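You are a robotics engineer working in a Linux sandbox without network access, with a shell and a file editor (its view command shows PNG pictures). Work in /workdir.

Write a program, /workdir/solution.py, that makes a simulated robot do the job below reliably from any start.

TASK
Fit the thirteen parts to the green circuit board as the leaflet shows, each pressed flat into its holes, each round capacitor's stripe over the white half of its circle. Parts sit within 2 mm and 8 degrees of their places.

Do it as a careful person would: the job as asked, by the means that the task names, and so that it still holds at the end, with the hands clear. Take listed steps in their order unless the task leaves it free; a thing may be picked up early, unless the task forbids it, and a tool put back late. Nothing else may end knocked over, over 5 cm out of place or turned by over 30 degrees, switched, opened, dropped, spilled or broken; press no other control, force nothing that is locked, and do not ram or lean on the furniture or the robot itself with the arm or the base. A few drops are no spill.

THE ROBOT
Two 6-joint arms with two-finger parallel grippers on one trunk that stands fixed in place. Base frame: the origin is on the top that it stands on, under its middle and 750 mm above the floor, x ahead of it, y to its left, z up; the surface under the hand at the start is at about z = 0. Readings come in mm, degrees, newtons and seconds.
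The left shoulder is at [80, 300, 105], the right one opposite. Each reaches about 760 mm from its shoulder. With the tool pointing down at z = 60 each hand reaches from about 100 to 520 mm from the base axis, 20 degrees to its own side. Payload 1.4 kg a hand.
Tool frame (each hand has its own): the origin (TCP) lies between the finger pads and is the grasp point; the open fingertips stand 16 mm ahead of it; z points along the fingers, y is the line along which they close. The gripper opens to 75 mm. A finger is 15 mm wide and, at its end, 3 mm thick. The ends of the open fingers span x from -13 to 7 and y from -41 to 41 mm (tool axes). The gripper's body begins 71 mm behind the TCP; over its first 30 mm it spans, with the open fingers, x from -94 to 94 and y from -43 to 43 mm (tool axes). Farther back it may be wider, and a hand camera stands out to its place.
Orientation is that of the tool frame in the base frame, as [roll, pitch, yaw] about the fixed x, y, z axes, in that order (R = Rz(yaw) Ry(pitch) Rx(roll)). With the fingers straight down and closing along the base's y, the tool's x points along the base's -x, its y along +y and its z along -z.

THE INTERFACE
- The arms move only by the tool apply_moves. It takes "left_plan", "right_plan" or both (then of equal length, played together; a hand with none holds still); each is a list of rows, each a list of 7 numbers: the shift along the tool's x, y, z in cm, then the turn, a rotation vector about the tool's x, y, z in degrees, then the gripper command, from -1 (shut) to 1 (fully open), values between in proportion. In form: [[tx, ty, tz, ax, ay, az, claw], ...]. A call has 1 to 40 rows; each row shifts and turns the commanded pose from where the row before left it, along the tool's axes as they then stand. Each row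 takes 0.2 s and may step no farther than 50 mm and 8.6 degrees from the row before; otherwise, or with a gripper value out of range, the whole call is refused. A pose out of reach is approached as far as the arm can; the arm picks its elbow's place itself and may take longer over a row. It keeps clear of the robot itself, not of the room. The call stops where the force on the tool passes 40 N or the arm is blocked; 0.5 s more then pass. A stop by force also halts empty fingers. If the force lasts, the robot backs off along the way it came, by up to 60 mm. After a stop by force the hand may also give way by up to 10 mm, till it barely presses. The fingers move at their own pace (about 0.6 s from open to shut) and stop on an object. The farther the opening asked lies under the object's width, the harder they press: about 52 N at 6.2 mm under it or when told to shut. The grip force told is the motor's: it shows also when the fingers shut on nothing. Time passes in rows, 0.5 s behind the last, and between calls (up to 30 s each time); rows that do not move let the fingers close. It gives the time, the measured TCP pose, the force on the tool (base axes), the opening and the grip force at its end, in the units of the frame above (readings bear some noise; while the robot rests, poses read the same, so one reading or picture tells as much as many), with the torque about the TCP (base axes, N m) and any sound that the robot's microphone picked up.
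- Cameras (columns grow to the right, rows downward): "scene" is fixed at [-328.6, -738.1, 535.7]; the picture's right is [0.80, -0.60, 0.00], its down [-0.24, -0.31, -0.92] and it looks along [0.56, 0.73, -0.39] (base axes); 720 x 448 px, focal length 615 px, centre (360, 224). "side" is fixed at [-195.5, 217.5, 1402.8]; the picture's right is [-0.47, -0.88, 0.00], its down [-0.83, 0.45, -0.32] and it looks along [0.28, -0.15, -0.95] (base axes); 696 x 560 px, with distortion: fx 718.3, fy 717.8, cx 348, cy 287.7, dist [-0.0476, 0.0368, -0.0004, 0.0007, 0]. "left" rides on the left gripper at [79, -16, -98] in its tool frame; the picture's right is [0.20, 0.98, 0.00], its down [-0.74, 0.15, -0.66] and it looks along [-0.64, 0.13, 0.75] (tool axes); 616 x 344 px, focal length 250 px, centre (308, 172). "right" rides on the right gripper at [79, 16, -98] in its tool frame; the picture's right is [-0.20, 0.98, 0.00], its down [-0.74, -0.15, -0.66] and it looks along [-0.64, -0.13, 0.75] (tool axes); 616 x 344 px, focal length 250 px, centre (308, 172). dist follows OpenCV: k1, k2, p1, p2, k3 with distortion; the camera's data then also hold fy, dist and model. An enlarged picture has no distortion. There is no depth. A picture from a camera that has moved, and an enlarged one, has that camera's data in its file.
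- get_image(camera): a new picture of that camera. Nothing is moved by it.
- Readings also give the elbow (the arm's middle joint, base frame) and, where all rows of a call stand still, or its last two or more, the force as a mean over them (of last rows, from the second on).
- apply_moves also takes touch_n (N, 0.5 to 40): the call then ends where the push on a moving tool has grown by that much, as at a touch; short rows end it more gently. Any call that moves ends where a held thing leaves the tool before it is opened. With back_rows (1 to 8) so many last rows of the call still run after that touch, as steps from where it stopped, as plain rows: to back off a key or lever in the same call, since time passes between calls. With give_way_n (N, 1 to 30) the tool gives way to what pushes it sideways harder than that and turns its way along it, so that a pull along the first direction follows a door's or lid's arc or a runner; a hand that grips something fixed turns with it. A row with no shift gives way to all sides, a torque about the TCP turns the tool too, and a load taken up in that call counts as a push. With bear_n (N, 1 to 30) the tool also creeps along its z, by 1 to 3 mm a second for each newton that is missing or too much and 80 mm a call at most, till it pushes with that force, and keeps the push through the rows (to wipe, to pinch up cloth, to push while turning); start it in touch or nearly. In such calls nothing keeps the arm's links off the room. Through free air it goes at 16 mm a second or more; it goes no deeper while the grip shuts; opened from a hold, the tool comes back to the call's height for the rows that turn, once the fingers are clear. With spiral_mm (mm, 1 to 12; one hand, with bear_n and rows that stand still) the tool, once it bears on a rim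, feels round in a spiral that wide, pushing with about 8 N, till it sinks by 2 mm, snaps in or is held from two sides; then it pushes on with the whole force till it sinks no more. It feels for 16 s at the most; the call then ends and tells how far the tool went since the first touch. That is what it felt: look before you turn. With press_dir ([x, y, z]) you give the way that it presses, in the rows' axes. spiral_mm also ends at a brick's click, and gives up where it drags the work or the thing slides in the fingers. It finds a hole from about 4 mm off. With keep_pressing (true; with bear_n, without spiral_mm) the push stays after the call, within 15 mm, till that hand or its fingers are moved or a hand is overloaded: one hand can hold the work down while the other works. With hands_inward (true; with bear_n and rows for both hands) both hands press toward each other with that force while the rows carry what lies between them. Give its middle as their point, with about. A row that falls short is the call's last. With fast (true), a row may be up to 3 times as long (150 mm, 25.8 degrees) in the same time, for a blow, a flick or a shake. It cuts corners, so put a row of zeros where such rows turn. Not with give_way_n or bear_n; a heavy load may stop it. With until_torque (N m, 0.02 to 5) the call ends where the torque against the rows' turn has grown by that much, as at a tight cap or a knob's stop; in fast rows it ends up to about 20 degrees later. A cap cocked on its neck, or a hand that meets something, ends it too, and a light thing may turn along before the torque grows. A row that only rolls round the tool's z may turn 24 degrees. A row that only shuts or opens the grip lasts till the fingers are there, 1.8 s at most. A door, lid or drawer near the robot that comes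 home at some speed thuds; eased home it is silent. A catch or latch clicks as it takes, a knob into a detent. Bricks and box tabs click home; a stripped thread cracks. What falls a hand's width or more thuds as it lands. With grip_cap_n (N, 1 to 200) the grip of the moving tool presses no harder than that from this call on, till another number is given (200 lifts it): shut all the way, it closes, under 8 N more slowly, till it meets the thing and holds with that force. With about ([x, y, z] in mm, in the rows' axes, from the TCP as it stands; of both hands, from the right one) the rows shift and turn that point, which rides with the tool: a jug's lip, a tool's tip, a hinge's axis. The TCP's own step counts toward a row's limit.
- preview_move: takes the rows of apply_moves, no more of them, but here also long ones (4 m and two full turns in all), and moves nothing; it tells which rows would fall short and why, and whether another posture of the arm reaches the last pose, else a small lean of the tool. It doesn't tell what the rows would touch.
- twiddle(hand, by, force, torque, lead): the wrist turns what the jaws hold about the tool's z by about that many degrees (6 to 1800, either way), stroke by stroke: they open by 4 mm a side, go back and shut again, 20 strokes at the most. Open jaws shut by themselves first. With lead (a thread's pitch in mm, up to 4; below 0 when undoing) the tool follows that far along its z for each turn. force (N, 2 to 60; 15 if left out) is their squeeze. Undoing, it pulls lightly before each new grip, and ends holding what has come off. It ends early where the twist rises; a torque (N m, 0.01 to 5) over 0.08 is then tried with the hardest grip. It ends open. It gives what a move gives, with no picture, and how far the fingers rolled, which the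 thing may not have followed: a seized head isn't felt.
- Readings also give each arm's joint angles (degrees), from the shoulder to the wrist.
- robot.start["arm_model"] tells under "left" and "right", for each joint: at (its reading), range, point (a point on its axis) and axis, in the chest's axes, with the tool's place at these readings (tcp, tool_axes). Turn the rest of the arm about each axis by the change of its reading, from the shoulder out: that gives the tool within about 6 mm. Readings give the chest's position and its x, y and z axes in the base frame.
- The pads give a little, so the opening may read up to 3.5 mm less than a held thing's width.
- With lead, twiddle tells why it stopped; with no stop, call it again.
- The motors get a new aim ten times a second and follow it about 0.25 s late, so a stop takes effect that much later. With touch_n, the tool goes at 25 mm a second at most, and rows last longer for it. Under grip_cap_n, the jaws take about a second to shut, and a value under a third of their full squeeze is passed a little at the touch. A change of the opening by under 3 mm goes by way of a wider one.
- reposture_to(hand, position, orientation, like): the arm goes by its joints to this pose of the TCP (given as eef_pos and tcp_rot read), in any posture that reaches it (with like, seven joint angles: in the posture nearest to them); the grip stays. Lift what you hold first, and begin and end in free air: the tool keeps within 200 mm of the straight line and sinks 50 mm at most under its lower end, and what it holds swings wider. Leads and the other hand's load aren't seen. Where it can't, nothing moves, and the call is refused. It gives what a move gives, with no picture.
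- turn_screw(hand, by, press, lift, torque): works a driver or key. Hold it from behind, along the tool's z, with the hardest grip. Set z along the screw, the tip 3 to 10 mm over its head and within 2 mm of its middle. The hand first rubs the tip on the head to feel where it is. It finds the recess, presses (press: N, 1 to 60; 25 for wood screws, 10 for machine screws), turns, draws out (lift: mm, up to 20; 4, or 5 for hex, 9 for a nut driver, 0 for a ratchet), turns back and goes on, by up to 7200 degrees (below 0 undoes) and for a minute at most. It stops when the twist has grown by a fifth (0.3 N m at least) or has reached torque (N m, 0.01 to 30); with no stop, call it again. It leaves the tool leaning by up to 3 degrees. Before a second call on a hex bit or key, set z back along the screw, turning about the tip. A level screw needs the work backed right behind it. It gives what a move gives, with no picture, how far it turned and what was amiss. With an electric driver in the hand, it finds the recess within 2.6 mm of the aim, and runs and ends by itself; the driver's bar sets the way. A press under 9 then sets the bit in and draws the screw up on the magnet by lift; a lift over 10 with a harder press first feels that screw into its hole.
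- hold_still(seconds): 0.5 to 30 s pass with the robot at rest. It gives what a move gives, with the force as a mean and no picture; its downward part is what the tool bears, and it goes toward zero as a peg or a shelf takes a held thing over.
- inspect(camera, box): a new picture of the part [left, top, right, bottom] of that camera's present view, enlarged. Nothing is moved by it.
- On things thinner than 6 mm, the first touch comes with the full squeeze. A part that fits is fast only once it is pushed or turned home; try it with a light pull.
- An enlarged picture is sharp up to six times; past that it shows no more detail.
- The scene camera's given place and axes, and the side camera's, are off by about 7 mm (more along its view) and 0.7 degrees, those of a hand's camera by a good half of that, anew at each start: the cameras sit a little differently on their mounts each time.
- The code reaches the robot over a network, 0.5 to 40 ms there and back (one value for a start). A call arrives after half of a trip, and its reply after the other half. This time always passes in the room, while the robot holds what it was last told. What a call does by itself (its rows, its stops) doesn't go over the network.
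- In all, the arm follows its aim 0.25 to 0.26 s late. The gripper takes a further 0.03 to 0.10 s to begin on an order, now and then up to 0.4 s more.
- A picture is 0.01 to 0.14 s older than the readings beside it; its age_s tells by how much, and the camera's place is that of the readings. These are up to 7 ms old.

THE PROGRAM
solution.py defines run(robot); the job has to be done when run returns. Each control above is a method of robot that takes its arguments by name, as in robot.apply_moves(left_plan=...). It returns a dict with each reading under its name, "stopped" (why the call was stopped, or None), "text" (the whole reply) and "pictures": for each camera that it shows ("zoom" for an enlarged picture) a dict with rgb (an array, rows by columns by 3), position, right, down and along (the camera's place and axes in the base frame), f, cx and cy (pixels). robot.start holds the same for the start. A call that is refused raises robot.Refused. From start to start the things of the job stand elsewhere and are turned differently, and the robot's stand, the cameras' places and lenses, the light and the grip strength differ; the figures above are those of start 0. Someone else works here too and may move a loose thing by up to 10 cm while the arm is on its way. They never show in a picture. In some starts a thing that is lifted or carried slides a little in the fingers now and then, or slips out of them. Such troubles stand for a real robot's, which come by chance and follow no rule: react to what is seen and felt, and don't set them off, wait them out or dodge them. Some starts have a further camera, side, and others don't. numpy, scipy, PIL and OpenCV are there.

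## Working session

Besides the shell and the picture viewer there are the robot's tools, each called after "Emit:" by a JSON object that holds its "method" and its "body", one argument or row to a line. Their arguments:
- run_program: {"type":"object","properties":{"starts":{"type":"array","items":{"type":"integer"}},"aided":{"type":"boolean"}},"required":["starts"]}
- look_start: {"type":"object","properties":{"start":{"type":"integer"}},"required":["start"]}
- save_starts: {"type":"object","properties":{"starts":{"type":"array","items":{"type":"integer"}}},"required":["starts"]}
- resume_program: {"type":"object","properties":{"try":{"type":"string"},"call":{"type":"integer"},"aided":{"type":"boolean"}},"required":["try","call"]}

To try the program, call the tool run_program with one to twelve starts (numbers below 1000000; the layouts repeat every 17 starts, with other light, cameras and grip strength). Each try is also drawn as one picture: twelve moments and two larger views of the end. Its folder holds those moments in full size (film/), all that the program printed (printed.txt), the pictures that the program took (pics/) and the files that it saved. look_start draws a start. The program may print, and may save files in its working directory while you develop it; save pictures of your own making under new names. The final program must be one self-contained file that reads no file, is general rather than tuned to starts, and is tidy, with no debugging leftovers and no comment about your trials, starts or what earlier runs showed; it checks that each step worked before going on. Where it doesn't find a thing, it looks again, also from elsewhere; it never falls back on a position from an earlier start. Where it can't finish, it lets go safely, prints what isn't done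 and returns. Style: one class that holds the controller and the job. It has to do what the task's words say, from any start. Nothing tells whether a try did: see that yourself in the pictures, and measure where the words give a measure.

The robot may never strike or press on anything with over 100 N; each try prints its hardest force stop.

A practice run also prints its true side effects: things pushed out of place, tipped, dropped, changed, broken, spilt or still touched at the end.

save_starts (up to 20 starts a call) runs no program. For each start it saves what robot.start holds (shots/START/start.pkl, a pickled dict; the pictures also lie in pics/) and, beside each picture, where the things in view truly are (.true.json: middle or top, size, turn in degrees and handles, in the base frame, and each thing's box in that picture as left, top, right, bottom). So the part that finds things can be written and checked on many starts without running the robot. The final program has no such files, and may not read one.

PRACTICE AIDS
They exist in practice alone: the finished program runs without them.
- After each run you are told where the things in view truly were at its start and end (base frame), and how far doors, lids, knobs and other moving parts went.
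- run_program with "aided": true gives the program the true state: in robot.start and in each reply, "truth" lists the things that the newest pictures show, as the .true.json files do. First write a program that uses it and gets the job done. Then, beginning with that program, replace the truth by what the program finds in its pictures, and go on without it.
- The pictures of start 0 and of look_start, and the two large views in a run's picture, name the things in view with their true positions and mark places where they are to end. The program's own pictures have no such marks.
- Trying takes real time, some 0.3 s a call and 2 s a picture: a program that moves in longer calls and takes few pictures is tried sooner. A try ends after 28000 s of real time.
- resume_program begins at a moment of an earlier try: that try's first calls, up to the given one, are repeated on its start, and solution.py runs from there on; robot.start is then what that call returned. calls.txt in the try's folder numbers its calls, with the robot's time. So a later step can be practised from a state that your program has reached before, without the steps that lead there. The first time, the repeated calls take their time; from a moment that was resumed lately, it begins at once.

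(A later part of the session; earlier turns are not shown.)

View /workdir/runs/034_start228/film/08_2968s.png

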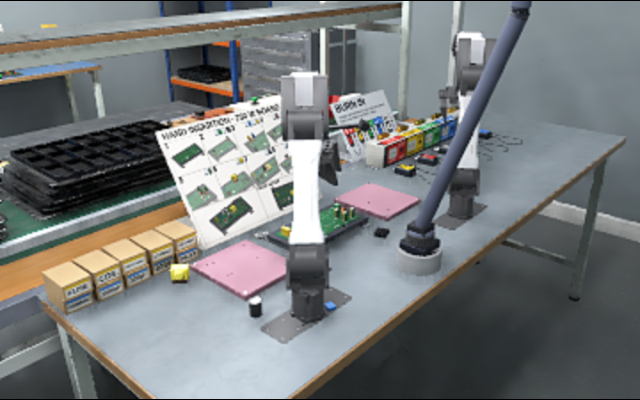

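```bash
cd /workdir && cat src/p_plan.py; cat x_dev.py
```

```text
    # ------------------------------------------------------------ choosing grasps

    def ill_fame(self, hand, T):
        """A cost for tool poses near those at which a hand has failed."""
        return sum(4 * ramp(distance(T, P), 25, 3) * ramp(angle_between(T, P), 40, 5) for by, P in self.failures if by == hand)

    def pose_cost(self, hand, part, T, widths, slack=0.0):
        """How awkward tool poses are for a hand that comes down to them with these openings, were all gaps wider by a slack."""
        (q, above), room = self.solve(hand, np.stack([T, shift(0, 0, 35) @ T]))
        blocks, other = self.blocks(part), self.body(OTHER[hand], REST)
        terms = (lambda k: 4 * shortfall(slack + self.guard_room(hand, np.stack([q[k], above[k]])).min(0), 1, 16),
                 lambda k: 2 * shortfall(slack + self.room_around(self.shadow(hand, q[k]), blocks, other), 4, 20),
                 lambda k: 0.5 * shortfall(slack + skin_gaps(T[k], widths[k], blocks), 0.3, 1.2),
                 lambda k: 3 * shortfall(slack + skin_gaps(shift(0, 0, 4) @ T[k], widths[k], blocks), 0.8, 4.5))
        cost = 2 * shortfall(room.min(0), 3, 14) + 5 * (1 + T[:, 2, 2]) + self.ill_fame(hand, T)
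        for term in terms:
            k = np.flatnonzero(np.isfinite(cost))
            if len(k):
                cost[k] += term(k)
        return cost

    def pick_grasps(self, hand, part, P, lean=45):
        """The grasps by which a hand can take a part that lies at P, their costs and their openings."""
        G = grasps(part.kind, P, lean)
        G = G[(carry(P @ G, [[TIP_MIDDLE, 0, TIP]])[:, 0, 2] > 0) & (self.solve(hand, P @ G)[1] > 3)]
        cost = hold_cost(part.kind, G)
        G, cost = G[np.isfinite(cost)], cost[np.isfinite(cost)]
        widths = grasp_width(part.kind, G)
        wide, narrow = (self.pose_cost(hand, part, P @ G, widths + extra) + extra_cost for extra, extra_cost in ((14, 0), (7, 1)))
        if lean < 60 and not np.isfinite(np.r_[wide, narrow]).any():
            return self.pick_grasps(hand, part, P, 62)
        return Record(poses=G, cost=cost + np.minimum(wide, narrow), openings=widths + np.where(wide <= narrow, 14, 7))

    def slot_costs(self, hand, part, G):
        """For each way round that a part may sit in its place, how awkward grasps are there."""
        lean = 4 * shortfall(-G[:, 2, 2], np.cos(np.radians(36)), np.cos(np.radians(12)))
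        low = 3 * shortfall(carry(G, [[x, 0, TIP] for x in FINGER[0, 1:3]])[..., 2].min(1), 0.3, 5.0)
        return np.array([lean + low + self.pose_cost(hand, part, self.board @ part.slot @ way @ G, grasp_width(part.kind, G) + 5)
                         for way in part.kind.symmetries])

    def slot_grasps(self, hand, part):
        """A choice of the grasps with which a hand can fit a part, and their costs."""
        G = grasps(part.kind, np.eye(4), 31)
        G = G[(np.abs(G[:, 2, 1]) < 0.01) & (carry(G, [[TIP_MIDDLE, 0, TIP]])[:, 0, 2] > 3)]
        cost = 1.5 * hold_cost(part.kind, G)
        G, cost = G[np.isfinite(cost)], cost[np.isfinite(cost)]
        cost += self.slot_costs(hand, part, G).min(0)
        k = np.argsort(cost)[:min(400, np.isfinite(cost).sum())]
        return G[k], cost[k]

    def pair_cost(self, giver, kind, given, taken):
        """How tight it is for the other hand to take a part by these grasps while the giver holds it by one."""
        D, cost = inv(given) @ taken, np.zeros(len(taken))
        own, widths = grasp_width(kind, given), grasp_width(kind, taken)
        for width in np.unique(widths):
            k, least = np.flatnonzero(widths == width), np.full(len(taken), np.inf)
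            for open_own, open_other, back in ((0, 0, 0), (0, 12, 0), (12, 0, 0), (0, 12, 14), (12, 0, 14)):
                if len(k):
                    fingers, bodies = hand_gaps(giver, own + open_own, OTHER[giver], width + open_other, D[k] @ shift(0, 0, -back))
                    least[k] = np.minimum(least[k], np.minimum(fingers, bodies / 4))
                    k = k[least[k] > 0.8]
            cost[widths == width] = 5 * shortfall(least[widths == width], 0.8, 4.0)
        return cost

    def stance(self, hand, q):
        return arm_balls(hand, self.arm[hand].foot, q, np.r_[finger_balls(40), hand_balls(hand)])

    def air_blocks(self):
        return self.fixed + self.walls + [block(np.eye(4), 2000, 2000, (0, 40))]

    def middle_stances(self, hand):
        """Free tool poses of a hand in the air between the arms, and their joint angles."""
        if hand not in self.stances:
            T = pose(Rotation.random(60000, random_state=0).as_matrix(), self.rng.uniform((170, -190, 80), (330, 190, 260), (60000, 3)))
            q, room = self.solve(hand, T)
            T, q = T[room > 8], q[room > 8]
            free = self.room_around(self.stance(hand, q), self.air_blocks(), self.body(OTHER[hand], REST)) > 22
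            free &= guard_gap(q) > 25
            self.stances[hand] = T[free], q[free]
        return self.stances[hand]

    def meeting(self, giver, D):
        """The giver's joint angles at which the other hand best reaches the pose D in the giver's tool frame, or None."""
        taker = OTHER[giver]
        T, q = self.middle_stances(giver)
        other, room = self.solve(taker, T @ D)
        T, q, other, room = T[room > 8], q[room > 8], other[room > 8], room[room > 8]
        if not len(T):
            return None
        room = np.minimum(room, self.solve(taker, T @ D @ shift(0, 0, -50))[1])
        one, two = self.stance(giver, q), self.stance(taker, other)
        apart = np.minimum(self.room_around(two, self.air_blocks(), one[:, :LINKS]), ball_gaps(one, two[:, :LINKS]) - 20)
        apart = np.minimum(apart, guard_gap(other) - 10)
        over_board = (np.abs(carry(inv(self.board), T[:, :3, 3])[:, :2]) < np.add(BOARD_HALF, 25)).all(1)
        cost = shortfall(room, 6, 22) + shortfall(apart, 6, 30) + T[:, 2, 3] / 150 + 0.3 * over_board
        cost += self.ill_fame(giver, T)
        return q[np.argmin(cost)] if np.isfinite(cost.min()) else None

    def plan_handover(self, giver, part, given, given_cost):
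        """The best pair of one of the giver's grasps and a grasp with which the other hand can fit the part, or None."""
        taken, taken_cost = self.slot_grasps(OTHER[giver], part)
        if not (len(taken) and len(given)):
            return None
        costs, unpaired = taken_cost + given_cost[:, None], np.ones(len(given), bool)
        for _ in range(len(given) + 25):
            a, b = np.unravel_index(np.argmin(costs + 0.3 * unpaired[:, None]), costs.shape)
            if not np.isfinite(costs[a, b]):
                break
            if unpaired[a]:
                costs[a] += self.pair_cost(giver, part.kind, given[a], taken)
                unpaired[a] = False
                continue
            joints = self.meeting(giver, inv(given[a]) @ taken[b])
            if joints is not None:
                return Record(cost=costs[a, b] + 2, given=a, taken=taken[b], joints=joints)
            costs[np.ix_(angle_between(given, given[a]) < 5, angle_between(taken, taken[b]) < 5)] = np.inf
        return None

    def plan_pick(self, part, P):
        """The best way to take a part that lies at P: to fit it at once, to hand it over, or only to move it."""
        options = {hand: self.pick_grasps(hand, part, P) for hand in HANDS}
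        options = {hand: option for hand, option in options.items() if np.isfinite(option.cost).any()}
        plans = []

        def offer(hand, k, cost):
            plans.append(Record(cost=cost, hand=hand, grasp=options[hand].poses[k], opening=options[hand].openings[k]))

        for hand, option in options.items():
            k = np.argsort(option.cost)[:1500]
            direct = option.cost[k] + self.slot_costs(hand, part, option.poses[k]).min(0)
            offer(hand, k[np.argmin(direct)], direct.min())
            offer(hand, k[0], option.cost[k[0]] + DETOUR)
        for hand, option in options.items():
            if min(plan.cost for plan in plans) > option.cost.min() + 3:
                k = varied(option.poses, option.cost, 70)
                handover = self.plan_handover(hand, part, option.poses[k], option.cost[k])
                if handover:
                    offer(hand, k[handover.given], handover.cost)
        return min(plans, key=lambda plan: plan.cost, default=None)

    def spot_cost(self, part, spots):
        """How awkward it would be to take a part from some spots on the bench."""
        around = [b for b in self.blocks(part) if b.pose[2, 3] + b.half[2] > 3]
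        balls = np.c_[spots[:, :2], np.tile([8.0, 0.0], (len(spots), 1))][:, None]
        room = np.minimum(gaps(balls, around, 90.0), rod_gaps(np.abs(balls), GUARD_STAND) - 15) - part.kind.model.radius
        reach = np.hypot(spots[:, 0] - BASE_X, np.abs(spots[:, 1]) - BASE_Y)
        return 8 * ramp(room, 55, -10) ** 2 + 12 * ramp(reach, 380, 620) + 3 * ramp(reach, 190, 110) + 8 * ramp(spots[:, 0], 380, 530)

    def grasp_outlook(self, part, spots, spins):
        """The cost that a plain grasp of a part is likely to have at some spots, once it has turned by roughly each of some angles."""
        yaws = np.arange(0, 180, 15)
        R = axis_rot(2, np.r_[yaws, yaws + 180])[:, None] @ TOOL_DOWN @ axis_rot(1, np.arange(-30, 31, 15))
        tips = np.c_[spots[:, :2], floor_heights(self.fixtures, spots) + 4.5]
        T = (pose(R, tips[:, None, None]) @ shift(-TIP_MIDDLE, 0, -TIP)).reshape(-1, 4, 4)
        costs = np.array([self.pose_cost(hand, part, T, np.full(len(T), part.kind.size[:2].max() + 8)) for hand in HANDS])
        costs = costs.reshape(2, len(spots), 2, len(yaws), -1).min((0, 2, 4)).clip(0, 16)
        closing = (part.pose @ grasps(part.kind, part.pose, 62))[:, :2, 1]
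        fitting = np.unique(np.round(np.degrees(np.arctan2(-closing[:, 0], closing[:, 1])) / 15)).astype(int)
        turned = costs[:, (fitting + np.arange(len(yaws))[:, None]) % len(yaws)].min(-1, initial=16)
        odds = np.exp(3 * np.cos(np.radians(2 * (yaws[:, None] - spins)))) + 1.5
        return turned @ (odds / odds.sum(0))

    def shoves(self, part):
        """The steps by which a part is free to slide, where to push it for each, and how much worse off it would be after that.

        On a short step it may be pushed off its middle, so that it turns.
        """
        points = carry(part.pose, np.r_[part.kind.body, part.kind.tips])
        centre, floor = carry(part.pose, [part.kind.centre])[0], max(points[:, 2].min(), 0)
        points[:, 2] = np.maximum(points[:, 2], floor + 4)
        steps = (self.board[:3, :3] @ axis_rot(2, np.arange(0, 360, 10)))[:, None, :, 0] * np.arange(0, 91, 10)[:, None]
        free = gaps(as_balls(points + steps[:, :, None]), [b for b in self.blocks(part) if b.pose[2, 3] + b.half[2] > floor + 4])
        is_open = np.logical_and.accumulate((free >= np.clip(free[0, 0] - 1.5, -2.5, 2.0)) | (np.arange(10) == 0), axis=1)
        is_open &= (steps[..., 0] >= min(0, -5 - centre[0])) & (steps[..., 0] <= max(0, 400 - centre[0]))
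        steps, sides = steps[is_open & np.isin(np.arange(10), (2, 3, 4, 6, 9))], np.array([0, -1, 1])
        spots, lengths = centre + np.r_[[np.zeros(3)], steps], np.linalg.norm(steps, axis=1)[:, None]
        costs = self.grasp_outlook(part, spots, 35 * sides) + 0.7 * self.spot_cost(part, spots)[:, None]
        costs = costs[1:] - costs[0, 0] + lengths / 60 + np.where(sides, np.where(lengths < 35, 1, np.inf), 0)
        right, backs = np.cross(unit(steps), UP), np.arange(-15, 35.0)
        offsets = right[:, None] * (sides * ((carry(part.pose, part.kind.body) - centre) @ right.T).max(0)[:, None] * 0.7)[..., None]
        lines = centre + offsets[:, :, None] - unit(steps)[:, None, None] * backs[:, None]
        reach = np.where(gaps(as_balls(lines)[..., None, :], [part_block(part.kind, part.pose, PIN_LENGTH)]) < 1, backs, 0).max(-1)
        touches = centre + offsets - unit(steps)[:, None] * reach[..., None]
        return np.repeat(steps, len(sides), axis=0), touches.reshape(-1, 3), costs.ravel()

    def shove_poses(self, part, steps, touches, styles):
        """Where shut fingertips begin and end shoves in some styles: a gap to the part, a height, a lean (x and y) and a yaw."""
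        heights, (gap, height, *_, yaw) = carry(part.pose, part.kind.body)[:, 2], styles.T
        tips = touches - unit(steps) * gap[:, None]
        tips[:, 2] = np.maximum(floor_heights(self.fixtures, tips), heights.min()) + height
        T = pose(rot(np.c_[styles[:, 2:4], 0 * yaw]) @ axis_rot(2, yaw) @ TOOL_DOWN, tips) @ shift(-TIP_MIDDLE, 0, -TIP)
        return T, pose(None, steps + unit(steps) * (gap - 2)[:, None]) @ T, tips[:, 2] < heights.max() - 2.5

    def plan_shove(self, hand, part, steps, touches, costs, count=1500):
        """The best way for a hand to shove a part by one of some steps, or None. Tries that nearly fit are varied until they do."""
        low, high = np.array([(4, 2.5, -45, -45, -360), (26, 7, 45, 45, 360)])
        picks, styles = self.rng.integers(len(steps), size=count), self.rng.uniform(low, high, (count, 5))
        for slack in (14, 9, 5, 2, 0, 0):
            starts, ends, low_enough = self.shove_poses(part, steps[picks], touches[picks], styles)
            cost = np.where(low_enough, costs[picks] + styles[:, 0] / 12, np.inf)
            cost += shortfall(slack + skin_gaps(starts, 0, [part_block(part.kind, part.pose, PIN_LENGTH)]), 2.0, 3.5)
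            for T in (starts, ends):
                k = np.flatnonzero(np.isfinite(cost))
                if len(k):
                    cost[k] += self.pose_cost(hand, part, T[k], 0.0 * k, slack) / 3
            if not np.isfinite(cost).any():
                return None
            k, odds = np.argmin(cost), np.exp((cost.min() - cost) / 3)
            plan = Record(cost=cost[k], hand=hand, start=starts[k], end=ends[k], step=steps[picks[k]], touch=touches[picks[k]])
            kept = self.rng.choice(count, count, p=odds / odds.sum())
            jitter = self.rng.normal(size=(count, 5)) * (2, 1, 4, 4, 6) * self.rng.uniform(0, 1 + slack / 8, (count, 1))
            picks, styles = picks[kept], np.clip(styles[kept] + jitter, low, high)
        return plan

    def plan_drag(self, part):
        """The best way to shove a part to a better spot, or failing that to one that is little worse; or None."""
        steps, touches, costs = self.shoves(part)
        plans = []
        for most in (-5, -2, -2, 0, 2, 5):
            k = np.flatnonzero(costs < most)
            if len(k) and min((plan.cost for plan in plans), default=np.inf) > 2 * most + 4:
                plans += filter(None, [self.plan_shove(hand, part, steps[k], touches[k], costs[k]) for hand in HANDS])
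        return min(plans, key=lambda plan: plan.cost, default=None)
import time, pickle, traceback, os, json, copy
np.set_printoptions(precision=2,suppress=True,linewidth=220)
TN={'black mains inlet':'inlet','yellow film capacitor':'film capacitor','blue varistor':'varistor','mains choke':'choke','large black capacitor':'large capacitor','yellow transformer':'transformer','green terminal block':'terminal','copper rod coil':'coil','small green capacitor':'small capacitor','silver heat sink':'silver heat sink','black heat sink':'black heat sink'}
OPT=json.load(open('/workdir/opt.json')) if os.path.exists('/workdir/opt.json') else {}
OPT.update(OPT.get(os.getcwd().split('start')[-1],{}))
LOG=open('log.txt','w');os.makedirs('v',exist_ok=True)
MOVES=open('moves.pkl','wb')
def say(*a): print(*a,file=LOG,flush=True)
class Skip(Exception):pass
class Counter:
    def __init__(s,robot,n=0): s._r=robot;s.n=n;s.start=robot.start;s.Refused=robot.Refused
    def __getattr__(s,name):
        f=getattr(s._r,name)
        def g(**k):
            s.n+=1;r=f(**k)
            if r.get('stopped'):say('  !! call',s.n,name,'stopped:',r['stopped'],'|',r['text'][:260].replace('\n',' ; '))
            elif name in('apply_moves','reposture_to'):
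                odd=[l for l in r['text'].split('\n') if l and 'allow a turn' not in l and 'so far' not in l and not l.startswith(('time_s','left_','right_','chest'))]
                if odd:say('  ?? call',s.n,odd)
                pass
            elif name=='preview_move' and 'every row' not in r['text']:say('  ?? preview',s.n,r['text'][:170].replace('\n',' ; '),'of',len(list(k.values())[0]))
            for key in r:
                if 'sound' in key or 'heard' in key:
                    if r[key]:say('  !! call',s.n,key,r[key])
            return r
        return g
def slim(v):
    d={k:x for k,x in vars(v).items() if k not in('tones','rgb','screens')};d['jpg']=cv2.imencode('.jpg',v.rgb[:,:,::-1],[1,96])[1];d['screens']=list(v.screens);return d
_seating=seating
def seating(kind,seat,P,eye,unsure):
    r=_seating(kind,seat,P,eye,unsure);E=inv(seat)@P
    say('     seat: off',(carry(E,kind.tips)-kind.tips).mean(0),'turn',rotvec(E),'unsure',unsure,'deep' if r.deep else 'entered' if r.entered else 'out');return r
_settle_roll=settle_roll
def settle_roll(kind,fit,views,maps):
    r=_settle_roll(kind,fit,views,maps);pickle.dump(dict(views=[slim(v) for v in views],kind=kind.name,first=fit.pose,slides=fit.slides,fit=r and r.pose),open('v/ro%04d.pkl'%views[-1].n,'wb'))
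    if r:say('     roll #%d'%views[-1].n,rotvec(inv(fit.pose)@r.pose),'sup %.2f col %.2f'%(r.support,r.colour),'slides',r.slides.ravel())
    return r
_follow_part=follow_part
def follow_part(kind,view,P,cov,search):
    f=_follow_part(kind,view,P,cov,search);d=slim(view);d.update(kind=kind.name,guess=P,cov=cov,search=search,fit=f and f.pose);pickle.dump(d,open('v/%04d.pkl'%view.n,'wb'))
    if f:
        m=[kind.model.middle];ch=np.r_[(carry(f.pose,m)-carry(P,m))[0]@view.tool[:3,:3],rotvec(f.pose@inv(P))@view.tool[:3,:3]]
        say('     #%d fit'%view.n,ch,'sup %.2f col %.2f len %.0f swell %.1f'%(f.support,f.colour,f.length,f.swell))
    else:say('     #%d no fit'%view.n)
    return f
_pin_roll=pin_roll
def pin_roll(kind,view,P):
    r=_pin_roll(kind,view,P);say('     pin roll #%d'%view.n,'eye',unit(carry(inv(P),[view.camera[:3,3]])[0]),'%.1f w %.2f'%r);pickle.dump(dict(view=slim(view),kind=kind.name,P=P),open('v/pr%04d.pkl'%view.n,'wb'));return r
class Dev(BoardFitter):
    troubles=0;t0=0
    def look(s,*a,**k):
        v=super().look(*a,**k);v.n=s.robot.n;return v
    def follow(s,h,commands):
        q0=s.aimed_joints(h)
        try:super().follow(h,commands)
        finally:
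            t=s.joints(h)-s.aimed_joints(h);pickle.dump(dict(n=s.robot.n,hand=h,q0=q0,commands=np.array(commands),q=s.joints(h),other=s.joints(OTHER[h]),text=s.reply['text'],width=s.opening(h),other_width=s.opening(OTHER[h])),MOVES);MOVES.flush()
            if np.abs(t).max()>2.5:say('  trail call',s.robot.n,h,t,'q',s.joints(h))
    def report(s,t): s.troubles+=1;say('  TROUBLE',type(t).__name__,t,'@',[f.name for f in traceback.extract_tb(t.__traceback__)][2:])
    def stamp(s,*a): say('[%d %.0fs cpu %.0f]'%(s.robot.n,s.reply['time_s'],time.process_time()),*a)
    def save(s):
        d={k:v for k,v in vars(s).items() if k not in('robot','kinds','print_model','rimmed_model','stances','parts','held','reply','last')}
        d['parts']=[{**vars(p),'kind':p.kind.name} for p in s.parts];d['held']={h:next((i for i,p in enumerate(s.parts) if p is s.held[h]),None) for h in HANDS}
        d['reply']={k:v for k,v in s.reply.items() if k!='pictures'};d['n']=s.robot.n;d['start_pictures']=s.robot.start['pictures'] if 'left' in s.robot.start.get('pictures',{}) else None
        pickle.dump(d,open('v/ck%04d.pkl'%s.robot.n,'wb'))
    def fit_step(s,name,slot):
        if name not in OPT.get('only',[name]):return False
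        s.stamp('=========',name);s.troubles=0;s.t0=s.reply['time_s']
        if s.reply['time_s']>OPT.get('limit',1e9):raise SystemExit('time')
        try:r=super().fit_step(name,slot)
        except Skip:r=False
        except Exception:say(traceback.format_exc());raise SystemExit('bug')
        s.stamp('done' if r else 'FAILED',name);return r
    def advance(s,part):
        if s.troubles>=OPT.get('troubles',99) or s.reply['time_s']-s.t0>OPT.get('step_limit',1e9):raise Skip()
        s.save();return super().advance(part)
    def plan_pick(s,part,P):
        r=super().plan_pick(part,P)
        if r:say('   plan',r.hand,'cost %.1f'%r.cost,'at',carry(P,[part.kind.centre])[0].round(),'up',P[2,:3],'tip',carry(r.grasp,[[TIP_MIDDLE,0,TIP]])[0].round(1),'lean %.0f open %.0f'%(np.degrees(np.arccos(-(P@r.grasp)[2,2])),r.opening))
        return r
    def pick(s,part,plan): s.stamp('pick');return super().pick(part,plan)
    def take(s,part):
        if OPT.get('drag') and not getattr(s,'dragged',None)==s.t0:
            s.dragged=s.t0;p=s.plan_drag(part)
            if p:return s.drag(part,p)
        return super().take(part)
    def bring(s,h,part):
        if OPT.get('put') and not getattr(s,'putted',None)==s.t0:
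            s.putted=s.t0;return s.put_down(h,part)
        return super().bring(h,part)
    def drag(s,part,p):
        s.stamp('drag',p.hand,'cost %.1f'%p.cost,'from',carry(part.pose,[part.kind.centre])[0].round(),'step',p.step.round(),'touch',p.touch.round(),'lean %.0f'%np.degrees(np.arccos(-p.start[2,2])));super().drag(part,p);say('    dragged to',carry(part.pose,[part.kind.centre])[0].round())
    def present(s,h,part):
        s.stamp('present',h);g=part.grip;super().present(h,part);say('    PRESENTED turn',rotvec(inv(g)@part.grip))
    def hand_over(s,h,part,plan): s.stamp('hand_over',h,'cost %.1f'%plan.cost,'taken tip',carry(plan.taken,[[TIP_MIDDLE,0,TIP]])[0].round(1),'z',plan.taken[:3,2]);return super().hand_over(h,part,plan)
    def insert(s,h,part): s.stamp('insert',h,'tip',carry(inv(part.grip),[[TIP_MIDDLE,0,TIP]])[0].round(1),'z',part.grip[2,:3]);return super().insert(h,part)
    def put_down(s,h,part): s.stamp('put_down',h);return super().put_down(h,part)
    def dock(s,h,hover,T,*a):
        n=s.robot.n;s.docking=T
        try:super().dock(h,hover,T,*a)
        finally:s.docking=None
    docking=None
    def glide(s,h,T,*a):
        super().glide(h,T,*a)
        if s.docking is T:say('       land',untwist(inv(T)@s.tool(h)),'room %.0f'%s.clearance(h,s.true_joints(h)),'F',s.reply[h+'_wrist_force'])
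    def grasp(s,h,part,P):
        try:super().grasp(h,part,P)
        finally:say('     grasp opening %.1f of %.1f force %.0f'%(s.opening(h),grasp_width(part.kind,inv(part.grip)),s.reply[h+'_gripper_force']))
    def line_up(s,h,part,site,doubt):
        n=s.robot.n;r=super().line_up(h,part,site,doubt);l=s.landing(h,part,site.seat,s.true_joints(h));say('    line_up calls',s.robot.n-n,'miss %.2f way %.1f'%(l.miss,l.way*l.sink),'bias',site.bias);return r
    def regard_across(s,part,own,former):
        g=part.grip;m=[part.kind.model.middle]
        try:super().regard_across(part,own,former)
        except Trouble as t:say('     across failed',t);raise
        ray=unit(carry(own.tool@g,m)[0]-own.camera[:3,3]);d=(carry(own.tool@part.grip,m)-carry(own.tool@g,m))[0]
        say('     across depth %.2f side %.2f'%(d@ray,np.linalg.norm(d-ray*(d@ray))),'turn',rotvec(inv(g)@part.grip))
    def lookouts(s,h,part,seat):
        r=super().lookouts(h,part,seat);say('    lookouts',len(r[0]),np.sort(r[2])[::-1][:3]);return r
    def press(s,h,T,point,force):
        super().press(h,T,point,force);say('    press',force,'kin',(s.tool(h)-T)[:3,3],rotvec(s.tool(h)@inv(T)),'F',s.reply[h+'_wrist_force'])
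    def tamp(s,part): s.stamp('tamp',part.kind.name);return super().tamp(part)
    def work_loose(s,h,T):
        t=s.reply['time_s'];stuck=distance(s.tool(h),T)<=12
        if stuck:s.stamp('work_loose')
        r=super().work_loose(h,T)
        if stuck:say('    worked loose',r,'in %.0f s'%(s.reply['time_s']-t),'moved',(s.tool(h)-T)[:3,3],'F',s.reply[h+'_wrist_force'])
        return r
    def strain(s,h,q,lead):
        super().strain(h,q,lead)
        if s.reply[h+'_wrist_force'][2]<-10:say('     strain lead',lead,'F',s.reply[h+'_wrist_force'])
    def release(s,h,part,slot):
        if OPT.get('tamp'):part.fast=False
        return super().release(h,part,slot)
    def register(s,view,*a):
        c=view.camera;d=slim(view)
        try:r=super().register(view,*a)
        except Trouble:
            pickle.dump(dict(view=d,args=a,board=s.board,screens=s.screen(view).screens),open('v/bo%04d.pkl'%view.n,'wb'));raise
        d=untwist(inv(s.board)@view.camera@inv(c)@s.board)
        if np.abs(d).max()>1.0 or r.support<.6:say('     #%d board'%view.n,view.hand,d,'sup %.2f len %.0f dist %.0f'%(r.support,r.length,distance(c,s.board)))
        return r
    def two_views(s,*a,**k):
        s.last=super().two_views(*a,**k);return s.last
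    def examine(s,spot,kinds,*a):
        kinds=list(kinds);f=super().examine(spot,kinds,*a);vs=s.last;del s.last
        if vs:pickle.dump(dict(views=[slim(v) for v in vs],spot=spot,floor=floor_heights(s.fixtures,spot),kinds=[k.name for k in kinds],fit=f and (f.kind.name,f.pose,f.slides)),open('v/ex%04d.pkl'%s.robot.n,'wb'))
        s.stamp('examine',np.round(spot),*((f.kind.name,carry(f.pose,[f.kind.model.middle])[0].round(),'up',f.pose[2,:3],'sup %.2f col %.2f score %.0f lead %.1f'%(f.support,f.colour,f.score,f.lead)) if f else ('nothing',len(vs))));return f
    def scan(s,*a):
        vs=super().scan(*a);pickle.dump([slim(v) for v in vs],open('v/sc%04d.pkl'%s.robot.n,'wb'));s.stamp('scanned',len(vs));return vs
    def survey(s,around=None):
        if s.parts and around is None:
            s.troubles+=1
            if s.troubles>=OPT.get('troubles',99):raise Skip()
        s.stamp('survey',around);s.save();super().survey(around);s.stamp('surveyed, lacking',[k.name for k in s.lacking()],'oddments',len(s.oddments))
    def measure(s,part):
        s.stamp('measure');r=super().measure(part);vs=s.last;del s.last
        pickle.dump(dict(views=[slim(v) for v in vs],kind=part.kind.name,seat=s.board@part.seat,fit=r),open('v/me%04d.pkl'%s.robot.n,'wb'))
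        say('   MEASURED',part.kind.name,None if r is None else untwist(r));return r
def run(robot):
    if OPT.get('resume'):
        d=pickle.load(open(OPT['resume'],'rb'));R=Counter(robot,d.pop('n'));R.start={**d['reply'],'pictures':d.pop('start_pictures')};c=Dev(R);vars(c).update(d)
        c.parts=[Record(**{**p,'kind':c.kinds[p['kind']]}) for p in d['parts']];c.held={h:None if i is None else c.parts[i] for h,i in d['held'].items()}
        say('resumed',d['reply']['time_s'],robot.start.get('time_s'))
        for name,u,v in STEPS:
            if not c.is_done(shift(u,v,0)):c.fit_step(name,shift(u,v,0));c.persist(c.empty_hands)
        return
    c=Dev(Counter(robot))
    try:c.work()
    except BaseException:say(traceback.format_exc())
    import resource;c.stamp('end','rss',resource.getrusage(resource.RUSAGE_SELF).ru_maxrss//1000)
```

```bash
cd /workdir && grep -n "pop\|snap" runs/034_start226/log.txt | tail -30; echo; tail -75 runs/034_start226/log.txt | cut -c1-200
```

```text
48:  ?? call 338 ['heard: snap']
49:  !! call 338 heard snap
84:  ?? call 396 ['heard: snap']
85:  !! call 396 heard snap
152:  ?? call 563 ['heard: snap']
153:  !! call 563 heard snap
202:  ?? call 665 ['heard: snap']
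203:  !! call 665 heard snap
251:  ?? call 755 ['heard: snap']
252:  !! call 755 heard snap
307:  ?? call 861 ['heard: snap']
308:  !! call 861 heard snap
368:  ?? call 979 ['heard: snap']
369:  !! call 979 heard snap
452:  ?? call 1172 ['heard: snap']
453:  !! call 1172 heard snap
506:  ?? call 1264 ['heard: snap']
507:  !! call 1264 heard snap
539:  ?? call 1315 ['heard: snap']
540:  !! call 1315 heard snap
590:  ?? call 1382 ['heard: snap']
591:  !! call 1382 heard snap
637:  ?? call 1453 ['heard: snap']
638:  !! call 1453 heard snap
644:  ?? call 1461 ['heard: pop']
645:  !! call 1461 heard pop
726:  ?? call 1581 ['heard: snap']
727:  !! call 1581 heard snap
733:  ?? call 1588 ['heard: pop']
734:  !! call 1588 heard pop

     across depth -0.05 side 0.18 turn [-0.17 -0.19 -0.06]
     #1578 fit [-0.15 -0.4  -0.14  1.31 -0.31 -0.07] sup 0.57 col 0.44 len 216 swell -0.7
     #1579 fit [ 0.45 -0.01  0.33 -0.52 -0.24 -0.84] sup 0.67 col -0.52 len 223 swell -0.2
     across depth -0.23 side 0.34 turn [-0.02 -0.15 -0.01]
    line_up calls 24 miss 0.78 way 6.0 bias [ 0.01 -0.22  0.34 -0.24  0.09  0.04]
  ?? call 1581 ['heard: snap']
  !! call 1581 heard snap
    press 5.0 kin [-0.12 -0.33 -0.05] [-0.13  0.02  0.08] F [-0.1, -0.8, 5.7]
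  trail call 1582 right [ 0.13 -5.31 -1.87  0.22  0.15  0.13] q [ 58.72  54.25  41.21  76.99  80.   -30.9 ]
    press 14.0 kin [-1.4   0.39 -0.38] [-0.01 -0.15  0.24] F [-2.1, -1.2, 12.8]
  trail call 1585 right [ 0.09 -2.71  3.35 -1.9  -0.04  0.16] q [ 58.53  55.04  34.09  82.89  79.96 -30.94]
[1585 2251s cpu 163] measure
  ?? call 1588 ['heard: pop']
  !! call 1588 heard pop
   MEASURED black heat sink [-0.27 -0.07  1.02  0.06  0.26  0.11]
[1594 2263s cpu 163] done black heat sink
[1594 2263s cpu 163] ========= terminal
[1594 2263s cpu 163] measure
   MEASURED terminal [ 0.03  0.38 -0.27  0.97  1.15  0.15]
[1600 2267s cpu 164] done terminal
[1600 2267s cpu 164] ========= inlet
[1600 2267s cpu 164] measure
   MEASURED inlet [ 0.04 -0.01 -0.18  0.15 -0.24  0.18]
[1607 2275s cpu 164] done inlet
[1607 2275s cpu 164] ========= varistor
[1607 2275s cpu 164] measure
   MEASURED varistor [ 0.03  0.24 -0.35  0.79 -0.09  0.37]
[1613 2280s cpu 164] done varistor
[1613 2280s cpu 164] ========= film capacitor
[1613 2280s cpu 164] measure
   MEASURED film capacitor [-0.16 -0.   -0.35 -0.03  0.8   0.21]
[1619 2285s cpu 165] done film capacitor
[1619 2285s cpu 165] ========= coil
[1619 2285s cpu 165] measure
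     #1625 board left [ 0.24 -1.23  0.08 -0.16 -0.14  0.01] sup 0.77 len 379 dist 210
   MEASURED coil [ 0.18 -0.1   0.1  -0.19 -0.31 -0.  ]
[1625 2291s cpu 165] done coil
[1625 2291s cpu 165] ========= choke
[1625 2291s cpu 165] measure
   MEASURED choke [ 0.12  0.05 -0.42  0.2  -0.13 -0.36]
[1631 2295s cpu 166] done choke
[1631 2295s cpu 166] ========= small capacitor
[1631 2295s cpu 166] measure
     #1638 board left [-0.84 -1.08  0.13 -0.07  0.25 -0.02] sup 0.85 len 407 dist 250
     roll #1638 [ 0.    0.01 -0.02] sup 0.73 col 0.17 slides [ 0. -0.  0.  0.]
   MEASURED small capacitor [ 0.01  0.14 -0.21  0.21  0.18  0.93]
[1638 2302s cpu 166] done small capacitor
[1638 2302s cpu 166] ========= small capacitor
[1638 2302s cpu 166] measure
     roll #1644 [-0.    0.    0.08] sup 0.69 col 0.42 slides [-0.07 -0.03  0.02  0.07]
   MEASURED small capacitor [ 0.2  -0.06 -0.08  0.02 -0.43  2.22]
[1644 2307s cpu 167] done small capacitor
[1644 2307s cpu 167] ========= small capacitor
[1644 2307s cpu 167] measure
     roll #1650 [-0.01  0.01  0.11] sup 0.66 col 0.28 slides [ 0.07  0.06 -0.09  0.01]
   MEASURED small capacitor [ 0.18  0.06 -0.16  0.22  0.05  1.55]
[1650 2313s cpu 168] done small capacitor
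[1650 2313s cpu 168] ========= transformer
[1650 2313s cpu 168] measure
   MEASURED transformer [ 0.08 -0.03 -0.18  0.13 -0.04  0.22]
[1656 2319s cpu 169] done transformer
[1656 2319s cpu 169] ========= large capacitor
[1656 2319s cpu 169] measure
     roll #1662 [-0. -0. -0.] sup 0.73 col 0.09 slides [-0.    0.    0.03 -0.02]
   MEASURED large capacitor [-0.02  0.04 -0.06  0.38 -0.05  0.34]
[1662 2324s cpu 170] done large capacitor
[1662 2324s cpu 170] ========= silver heat sink
[1662 2324s cpu 170] measure
   MEASURED silver heat sink [-0.06  0.3  -0.07  0.57 -0.28  0.1 ]
[1669 2330s cpu 170] done silver heat sink
[1669 2330s cpu 170] ========= black heat sink
[1669 2330s cpu 170] measure
   MEASURED black heat sink [-0.09 -0.    0.75  0.43 -0.29  0.18]
[1675 2335s cpu 171] done black heat sink
[1677 2339s cpu 171] end rss 238
```

```bash
cd /workdir && grep -n -i "trouble" runs/034_start*/log.txt | sed 's/runs.034_start//; s/log.txt:[0-9]*: *TROUBLE//' | cut -c1-170 | awk '{$1=$1};1' | sed 's/^\([0-9]*\)\//\1/' | cut -d' ' -f2- | sort | uniq -c | sort -rn | head -50
```

```text
      6 NoWay no free way for the left arm @ ['advance', 'verify', 'measure', 'measure', 'two_views', 'two_views', 'rest', 'travel']
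      5 NoWay no free way for the left arm @ ['advance', 'take', 'take', 'pick', 'pick', 'approach', 'travel']
      4 NoWay no free way for the left arm @ ['advance', 'bring', 'bring', 'hand_over', 'hand_over', 'approach', 'travel']
      3 Stopped the left arm fell short @ ['advance', 'take', 'take', 'pick', 'pick', 'dock', 'dock', 'glide', 'glide', 'follow', 'follow']
      3 NoWay no free way for the right arm @ ['advance', 'bring', 'bring', 'hand_over', 'hand_over', 'approach', 'travel']
      2 NoWay no free way for the right arm @ ['advance', 'take', 'take', 'pick', 'pick', 'approach', 'travel']
      2 Missing the small capacitor is not where it was @ ['advance', 'take', 'take', 'pick', 'pick', 'regard']
      2 Missing the choke is not where it was @ ['advance', 'take', 'take', 'pick', 'pick', 'regard']
      2 Blocked the left fingers did not get to their place @ ['advance', 'take', 'take', 'pick', 'pick', 'dock', 'dock']
      1 Trouble the small capacitor did not go into its holes @ ['advance', 'bring', 'bring', 'insert', 'insert']
      1 Stopped the left arm fell short @ ['advance', 'take', 'take', 'drag', 'drag', 'dock', 'dock', 'glide', 'glide', 'follow', 'follow']
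      1 NoWay the transformer has left the left fingers @ ['advance', 'bring', 'bring', 'insert', 'insert', 'approach', 'travel', 'run_along']
      1 NoWay the large capacitor has left the left fingers @ ['advance', 'bring', 'bring', 'hand_over', 'hand_over', 'travel', 'run_along']
      1 NoWay no free way for the right arm @ ['survey', 'examine', 'examine', 'two_views', 'two_views', 'rest', 'travel']
      1 Missing the small capacitor is not where it was @ ['advance', 'bring', 'bring', 'hand_over', 'hand_over', 'regard']
      1 Blocked the right fingers did not get to their place @ ['advance', 'take', 'take', 'pick', 'pick', 'dock', 'dock']
      1 Blocked the right fingers did not get to their place @ ['advance', 'bring', 'bring', 'hand_over', 'hand_over', 'dock', 'dock']
      1 Blocked the left fingers did not get to their place @ ['advance', 'bring', 'bring', 'hand_over', 'hand_over', 'dock', 'dock']
```

```bash
cd /workdir && sed -n 600,660p runs/034_start226/log.txt | cut -c1-220; sed -n 1450,1465p runs/034_start226/calls.txt | cut -c1-160;  sed -n 1578,1594p runs/034_start226/calls.txt | cut -c1-160; cat runs/034_start226/printed.txt | head -50
```

```text
[1394 2007s cpu 140] pick
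     #1397 fit [-0.79  0.3   0.18 -0.37 -0.44  0.13] sup 0.67 col 0.18 len 374 swell -0.4
       land [-0.48 -0.98  0.08 -0.04 -0.11 -0.02] room -1 F [-0.9, -0.1, 1.1]
     grasp opening 35.0 of 36.0 force 58
     #1402 fit [ 0.12 -0.17  0.1   0.02  0.06  0.34] sup 0.72 col 0.11 len 341 swell 0.0
[1402 2018s cpu 141] hand_over left cost 4.7 taken tip [-0.3  0.  19.5] z [-0.5   0.   -0.87]
     #1405 fit [-0.02 -0.21  0.   -0.04  0.14  0.37] sup 0.65 col 0.02 len 334 swell 0.1
     #1408 fit [-1.26 -0.25 -0.41 -0.36 -0.35  0.48] sup 0.52 col 0.20 len 226 swell -0.1
     #1410 fit [-0.77 -0.49  0.02 -0.53 -0.17  0.63] sup 0.54 col 0.16 len 224 swell -0.2
       land [-1.1  -1.56  0.2   0.09 -0.02 -0.17] room -2 F [-0.6, -3.3, 0.3]
       land [ 1.36 -0.68 -1.46  0.18 -0.24 -0.01] room -1 F [-0.1, -3.8, 0.5]
     grasp opening 12.9 of 14.0 force 57
     #1419 fit [ 0.15 -0.37 -0.41  0.35 -0.32 -0.19] sup 0.57 col 0.27 len 252 swell 0.6
[1419 2044s cpu 141] insert right tip [ 1.2 -0.3 19.8] z [-0.5  -0.01 -0.87]
     #1426 fit [-0.02 -0.28 -0.05  0.4  -0.52 -0.11] sup 0.52 col 0.13 len 249 swell 0.3
     #1426 fit [ 0.01 -0.28 -0.09  0.43 -0.54 -0.11] sup 0.52 col 0.13 len 249 swell 0.2
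     #1428 fit [ 0.03 -0.48 -0.05  1.4   0.21 -0.38] sup 0.50 col 0.04 len 251 swell 0.3
     #1428 fit [ 0.06 -0.47 -0.09  1.42  0.27 -0.37] sup 0.50 col 0.01 len 251 swell 0.3
    lookouts 67 [0.79 0.79 0.79]
     #1431 fit [ 0.09 -0.32  0.01  0.54  0.55 -0.11] sup 0.51 col -0.04 len 251 swell 0.1
     #1431 fit [ 0.1  -0.32 -0.01  0.53  0.55 -0.11] sup 0.51 col -0.06 len 251 swell 0.1
     #1432 fit [0.86 0.56 0.58 1.02 0.47 0.19] sup 0.59 col -0.08 len 180 swell -1.4
     across depth -1.09 side 0.22 turn [ 0.75  0.19 -0.04]
  trail call 1433 right [-0.63 -2.02  2.66 -1.71 -1.05  0.55] q [ 61.21  53.47  39.72  60.23  72.53 -27.69]
     #1439 fit [-0.06 -0.17 -0.04  0.86 -0.    0.05] sup 0.51 col -0.07 len 252 swell -0.6
     #1439 fit [-0.13 -0.19  0.06  0.86  0.    0.04] sup 0.51 col -0.09 len 252 swell -0.6
     #1440 fit [-0.24 -0.34  0.29  1.07  0.26 -0.09] sup 0.61 col -0.25 len 176 swell -1.3
     across depth 0.38 side 0.20 turn [0.68 0.37 0.12]
  trail call 1442 right [ 0.32  2.51 -1.05  1.2   1.   -1.  ] q [ 60.12  52.02  44.22  56.01  70.23 -25.49]
  trail call 1444 right [ 0.41  2.63 -1.44  1.62  1.09 -0.96] q [ 60.18  51.92  44.05  56.36  70.3  -25.46]
  trail call 1448 right [ 0.2   2.54 -1.42  1.33  1.   -1.07] q [ 59.87  51.67  44.28  55.9   70.16 -25.67]
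  trail call 1450 right [ 0.4   3.02 -2.12  2.    1.03 -0.97] q [ 60.14  52.09  43.76  56.54  70.19 -25.51]
     #1451 fit [-0.04 -0.42 -0.07  1.93 -0.24 -0.38] sup 0.52 col -0.11 len 253 swell -0.5
     #1451 fit [-0.09 -0.43  0.02  1.93 -0.23 -0.38] sup 0.52 col -0.13 len 253 swell -0.5
     #1452 fit [ 0.08  0.02  0.29  0.53 -0.43 -0.5 ] sup 0.62 col -0.26 len 176 swell -1.1
     across depth -0.10 side 0.06 turn [-0.12  0.51  0.18]
    line_up calls 20 miss 0.78 way 3.9 bias [ 0.13 -0.38  0.48 -0.48  0.03  0.17]
  ?? call 1453 ['heard: snap']
  !! call 1453 heard snap
  trail call 1454 right [-0.01 -2.97  0.45 -3.26 -1.11  0.29] q [ 60.27  52.82  44.8   55.81  70.14 -25.42]
    press 5.0 kin [-0.6   0.7   1.76] [ 0.74 -0.02 -0.09] F [-5.0, -5.3, 2.4]
  trail call 1455 right [ 0.02 -6.08 -2.76 -5.75 -2.57  0.36] q [ 60.29  53.57  43.85  56.88  70.49 -25.52]
    press 14.0 kin [-1.19 -0.27 -0.05] [ 0.08  0.19 -0.03] F [-3.7, -6.0, 11.9]
[1458 2094s cpu 147] measure
  ?? call 1461 ['heard: pop']
  !! call 1461 heard pop
   MEASURED silver heat sink [ 0.14  0.36 -0.39 -0.31 -0.48  0.27]
[1467 2107s cpu 149] done silver heat sink
[1467 2107s cpu 149] ========= black heat sink
   plan left cost 11.1 at [ 383. -153.   12.] up [0.44 0.89 0.09] tip [ 0.   2.8 22.2] lean 35 open 50
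[1467 2107s cpu 149] pick
     #1470 fit [ 0.06  1.46  0.02 -0.15  0.88 -0.  ] sup 0.63 col 0.92 len 298 swell -0.9
       land [ 0.72 -2.93  0.8   0.24  0.08 -0.04] room -3 F [6.2, -5.6, 1.6]
  trail call 1473 left [ 0.29 -2.63  3.49 -2.29  1.09  0.83] q [43.13 60.97 36.35 63.48 61.87  5.58]
       land [-0.36 -2.82 -1.08  0.16  0.15  0.31] room -3 F [6.5, -5.1, 0.6]
       land [-0.56  1.65 -1.04  0.16 -0.05 -0.27] room -1 F [5.0, -5.4, 0.7]
     grasp opening 34.6 of 36.0 force 57
     #1479 fit [-1.07 -0.14 -0.26 -1.19 -0.38  0.46] sup 0.69 col 0.95 len 283 swell -0.6
[1479 2124s cpu 149] hand_over left cost 8.5 taken tip [ 5.7 -0.  13.9] z [-0.17  0.   -0.98]
     #1483 fit [-0.04 -0.14 -0.   -1.    0.13  0.53] sup 0.70 col 0.68 len 279 swell -0.5
     #1486 fit [-0.29  0.11  0.79  1.01  0.31 -0.11] sup 0.55 col 0.93 len 285 swell -0.4
1450 2084.2 s apply_moves
1451 2084.3 s inspect
1452 2084.7 s inspect
1453 2086.7 s apply_moves
1454 2088.3 s apply_moves
1455 2089.8 s apply_moves
1456 2091.0 s apply_moves
1457 2092.1 s apply_moves
1458 2093.7 s apply_moves
1459 2094.5 s reposture_to
1460 2095.2 s preview_move
1461 2101.7 s apply_moves
1462 2101.8 s preview_move
1463 2104.1 s apply_moves
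1464 2104.2 s inspect
1465 2104.2 s preview_move
1578 2242.6 s inspect
1579 2242.8 s inspect
1580 2244.6 s apply_moves
1581 2246.1 s apply_moves
1582 2247.7 s apply_moves
1583 2248.7 s apply_moves
1584 2249.8 s apply_moves
1585 2251.3 s apply_moves
1586 2252.1 s reposture_to
1587 2252.2 s preview_move
1588 2257.8 s apply_moves
1589 2257.8 s preview_move
1590 2260.0 s apply_moves
1591 2260.0 s inspect
1592 2260.1 s preview_move
1593 2262.6 s apply_moves
1594 2262.7 s inspect
All parts are fitted.
```

```bash
cd /workdir && grep -c "heard pop" runs/0{27,29,31,32,33,34}_start*/log.txt | grep -v ":0"; cat t_hd2.py | head -40; cat src/h_errors.py
```

```text
runs/027_start51/log.txt:1
runs/027_start57/log.txt:1
runs/027_start61/log.txt:1
runs/029_start181/log.txt:4
runs/029_start80/log.txt:1
runs/029_start83/log.txt:1
runs/034_start222/log.txt:1
runs/034_start226/log.txt:2
runs/034_start228/log.txt:1
runs/034_start232/log.txt:2
runs/034_start233/log.txt:1
runs/034_start234/log.txt:1
from t_hd import *
def flat(c,p,P):
    k=p.kind;m=carry(P,[k.centre])[0]
    if floor_heights(c.fixtures,m)>0:return P
    r=k.rests[np.argmax(k.rests[:,2,:3]@P[2,:3])];Y=turn(0,0,rotvec(P@inv(r))[2])@r;Y[:2,3]+=m[:2]-carry(Y,[k.centre])[0][:2];return Y
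def simulate(c,p,n=6):
    for i in range(n):
        t=time.time();r=c.plan_pick(p,p.pose);at=carry(p.pose,[p.kind.centre])[0].round()
        if r and r.cost<HOPELESS:print('   pick at',at,r.hand,'%.1f'%r.cost,'lean %.0f'%np.degrees(np.arccos(-(p.pose@r.grasp)[2,2])),'%.0fs'%(time.time()-t),flush=True);return
        d=c.plan_drag(p)
        if r and (not d or r.cost<=HOPELESS+3*(d.cost+1)):print('   pick anyway',at,r.cost);return
        if not d:print('   NO PLAN at',at,r and r.cost,'%.0fs'%(time.time()-t),flush=True);return
        print('   drag at',at,'(pick %s)'%(r and round(r.cost,1)),d.hand,'%.1f'%d.cost,d.step.round(),'lever %.0f'%np.cross(d.touch-at,unit(d.step))[2],'tool z',d.start[:3,2],'%.0fs'%(time.time()-t),flush=True)
        P=shift(d.step)@p.pose;m=carry(P,[p.kind.centre])[0];P=shift(m)@turn(0,0,c.rng.normal()*8+3*np.cross(d.touch-at,unit(d.step))[2])@shift(-m)@P;P=flat(c,p,P);c.lay(p,P)
if __name__=='__main__':
  for i in map(int,sys.argv[1:]):
    if i<len(CASES):a=CASES[i];c,p=case(*a)
    else:
        a='81 film';c=ready('029',81);p=add(c,'film capacitor',(415,211),115,(1,0,0));p.slot=next(shift(u,v,0) for n,u,v in STEPS if n==p.kind.name)
    print('==',a,flush=True);simulate(c,p)


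# ---------------------------------------------------------------- how the arms differ from their readings

# An arm's errors, as usual values and spreads. For each joint: its offset, its bend under the arm's weight, its bend
# under the motor's pull, its play toward that pull and its play toward the weight. Then the camera's mount and the arm's foot.
USUAL_ERRORS = np.r_[np.zeros(6), 0, 0.05, 0.05, 0.33, 0.39, 0.25, 0.16, 0.08, 0.04, 0.09, 0.13, 0.14,
                     0.08, np.zeros(5), 0, 0.22, 0.05, 0.13, 0.12, 0.07, np.zeros(6), 0, 0, -1.0, 0, -0.9, 0]
ERROR_SPREAD = np.r_[0.3, 0.4, 0.5, 2.0, 1.2, 2.4, 0.01, 0.02, 0.07, 0.1, 0.2, 0.35, 0.08, 0.04, 0.02, 0.04, 0.08, 0.07,
                     0.04, 0.04, 0.03, 0.02, 0.05, 0.04, 0.01, 0.12, 0.06, 0.05, 0.05, 0.12,
                     3.0, 3.0, 4.0, 0.3, 0.3, 0.2, 9.0, 1.5, 1.5, 0.1, 0.45, 0.01]


def error_causes(hand, q, trail):
    """What each of a joint's five errors grows with; trail is the reading less the command."""
    torque = gravity_torque(hand, q)
    trail = np.clip(trail + np.zeros_like(torque), -4, 4)
    return np.stack([np.ones_like(torque), torque, trail, np.clip(trail / 0.15, -1, 1), np.tanh(torque / 0.1)], -2)


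def arm_model(hand, errors):
    """An arm as its errors make it."""
    base = shift(BASE_X, SIDE[hand] * BASE_Y, 0)
    return Record(errors=errors, joints=errors[:30].reshape(5, 6), mount=camera_mount(hand) @ twist(errors[30:36]),
                  foot=base @ twist(errors[36:]) @ inv(base))


def friction_lag(hand, q):
    """How far each moving joint usually trails its command."""
    return np.array([0.45, 0.25, 0.2, 0.78, 0.92, 0.82]) + np.array([0, 0.15, 0.18, 0.45, 0, 0]) * np.abs(gravity_torque(hand, q))


def usual_lead(hand, q, way):
    """How far the joints' commands must lead for them to come to rest at q; each comes in its way, from -1 to 1."""
    return np.clip(way, -1, 1) * friction_lag(hand, q) - np.array([0, 0.03, 0.03, 0.11, 1.05, 0]) * gravity_torque(hand, q)


def sighting(view, fit):
    """What one view of the board tells about the camera's pose."""
    back = np.kron(np.eye(2), view.camera[:3, :3].T)
    spread = 2 * back @ fit.spread @ back.T + np.diag([0.35] * 3 + [0.1] * 3) ** 2
    return Record(hand=view.hand, q=view.q, causes=error_causes(view.hand, view.q, view.trail), seen=inv(view.camera) @ fit.pose,
                  weights=np.linalg.inv(np.linalg.cholesky(spread)))


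def fit_errors(sightings, board, errors):
    """The level board's pose and both arms' errors that best explain the sightings."""
    count = len(USUAL_ERRORS)
    spread = np.r_[100, 100, 0.5, 20, ERROR_SPREAD, ERROR_SPREAD]
    usual = np.r_[board[:2, 3], BOARD_HEIGHT, np.degrees(np.arctan2(board[1, 0], board[0, 0])), USUAL_ERRORS, USUAL_ERRORS]
    x = np.r_[usual[:4], errors["left"], errors["right"]]

    def misfit(hand, own, values):
        arm = arm_model(hand, values[4:])
        camera = arm.foot @ forward(hand, own.q + (own.causes * arm.joints).sum(1)) @ arm.mount
        seen = inv(camera) @ shift(values[:3]) @ turn(0, 0, values[3])
        return np.einsum("nij,nj->ni", own.weights, np.c_[seen[:, :3, 3] - own.seen[:, :3, 3], rotvec(seen @ inv(own.seen))]).ravel()

    for tolerance in (30.0, 8.0, 3.0, 3.0):
        information, pull = np.diag(spread ** -2.0), (usual - x) / spread ** 2
        for k, hand in enumerate(HANDS):
            seen_by = [s for s in sightings if s.hand == hand]
            if seen_by:
                own = Record(**{name: np.array([getattr(s, name) for s in seen_by]) for name in ("q", "causes", "seen", "weights")})
                columns = np.r_[0:4, 4 + k * count:4 + (k + 1) * count]
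                left = misfit(hand, own, x[columns])
                J = np.array([misfit(hand, own, x[columns] + step) - left for step in 0.01 * np.eye(len(columns))]) / 0.01
                trust = 1 / (1 + (left / tolerance) ** 2)
                information[np.ix_(columns, columns)] += (J * trust) @ J.T
                pull[columns] -= J @ (trust * left)
        x += np.linalg.solve(information, pull)
    return shift(x[:3]) @ turn(0, 0, x[3]), dict(zip(HANDS, x[4:].reshape(2, -1)))
```

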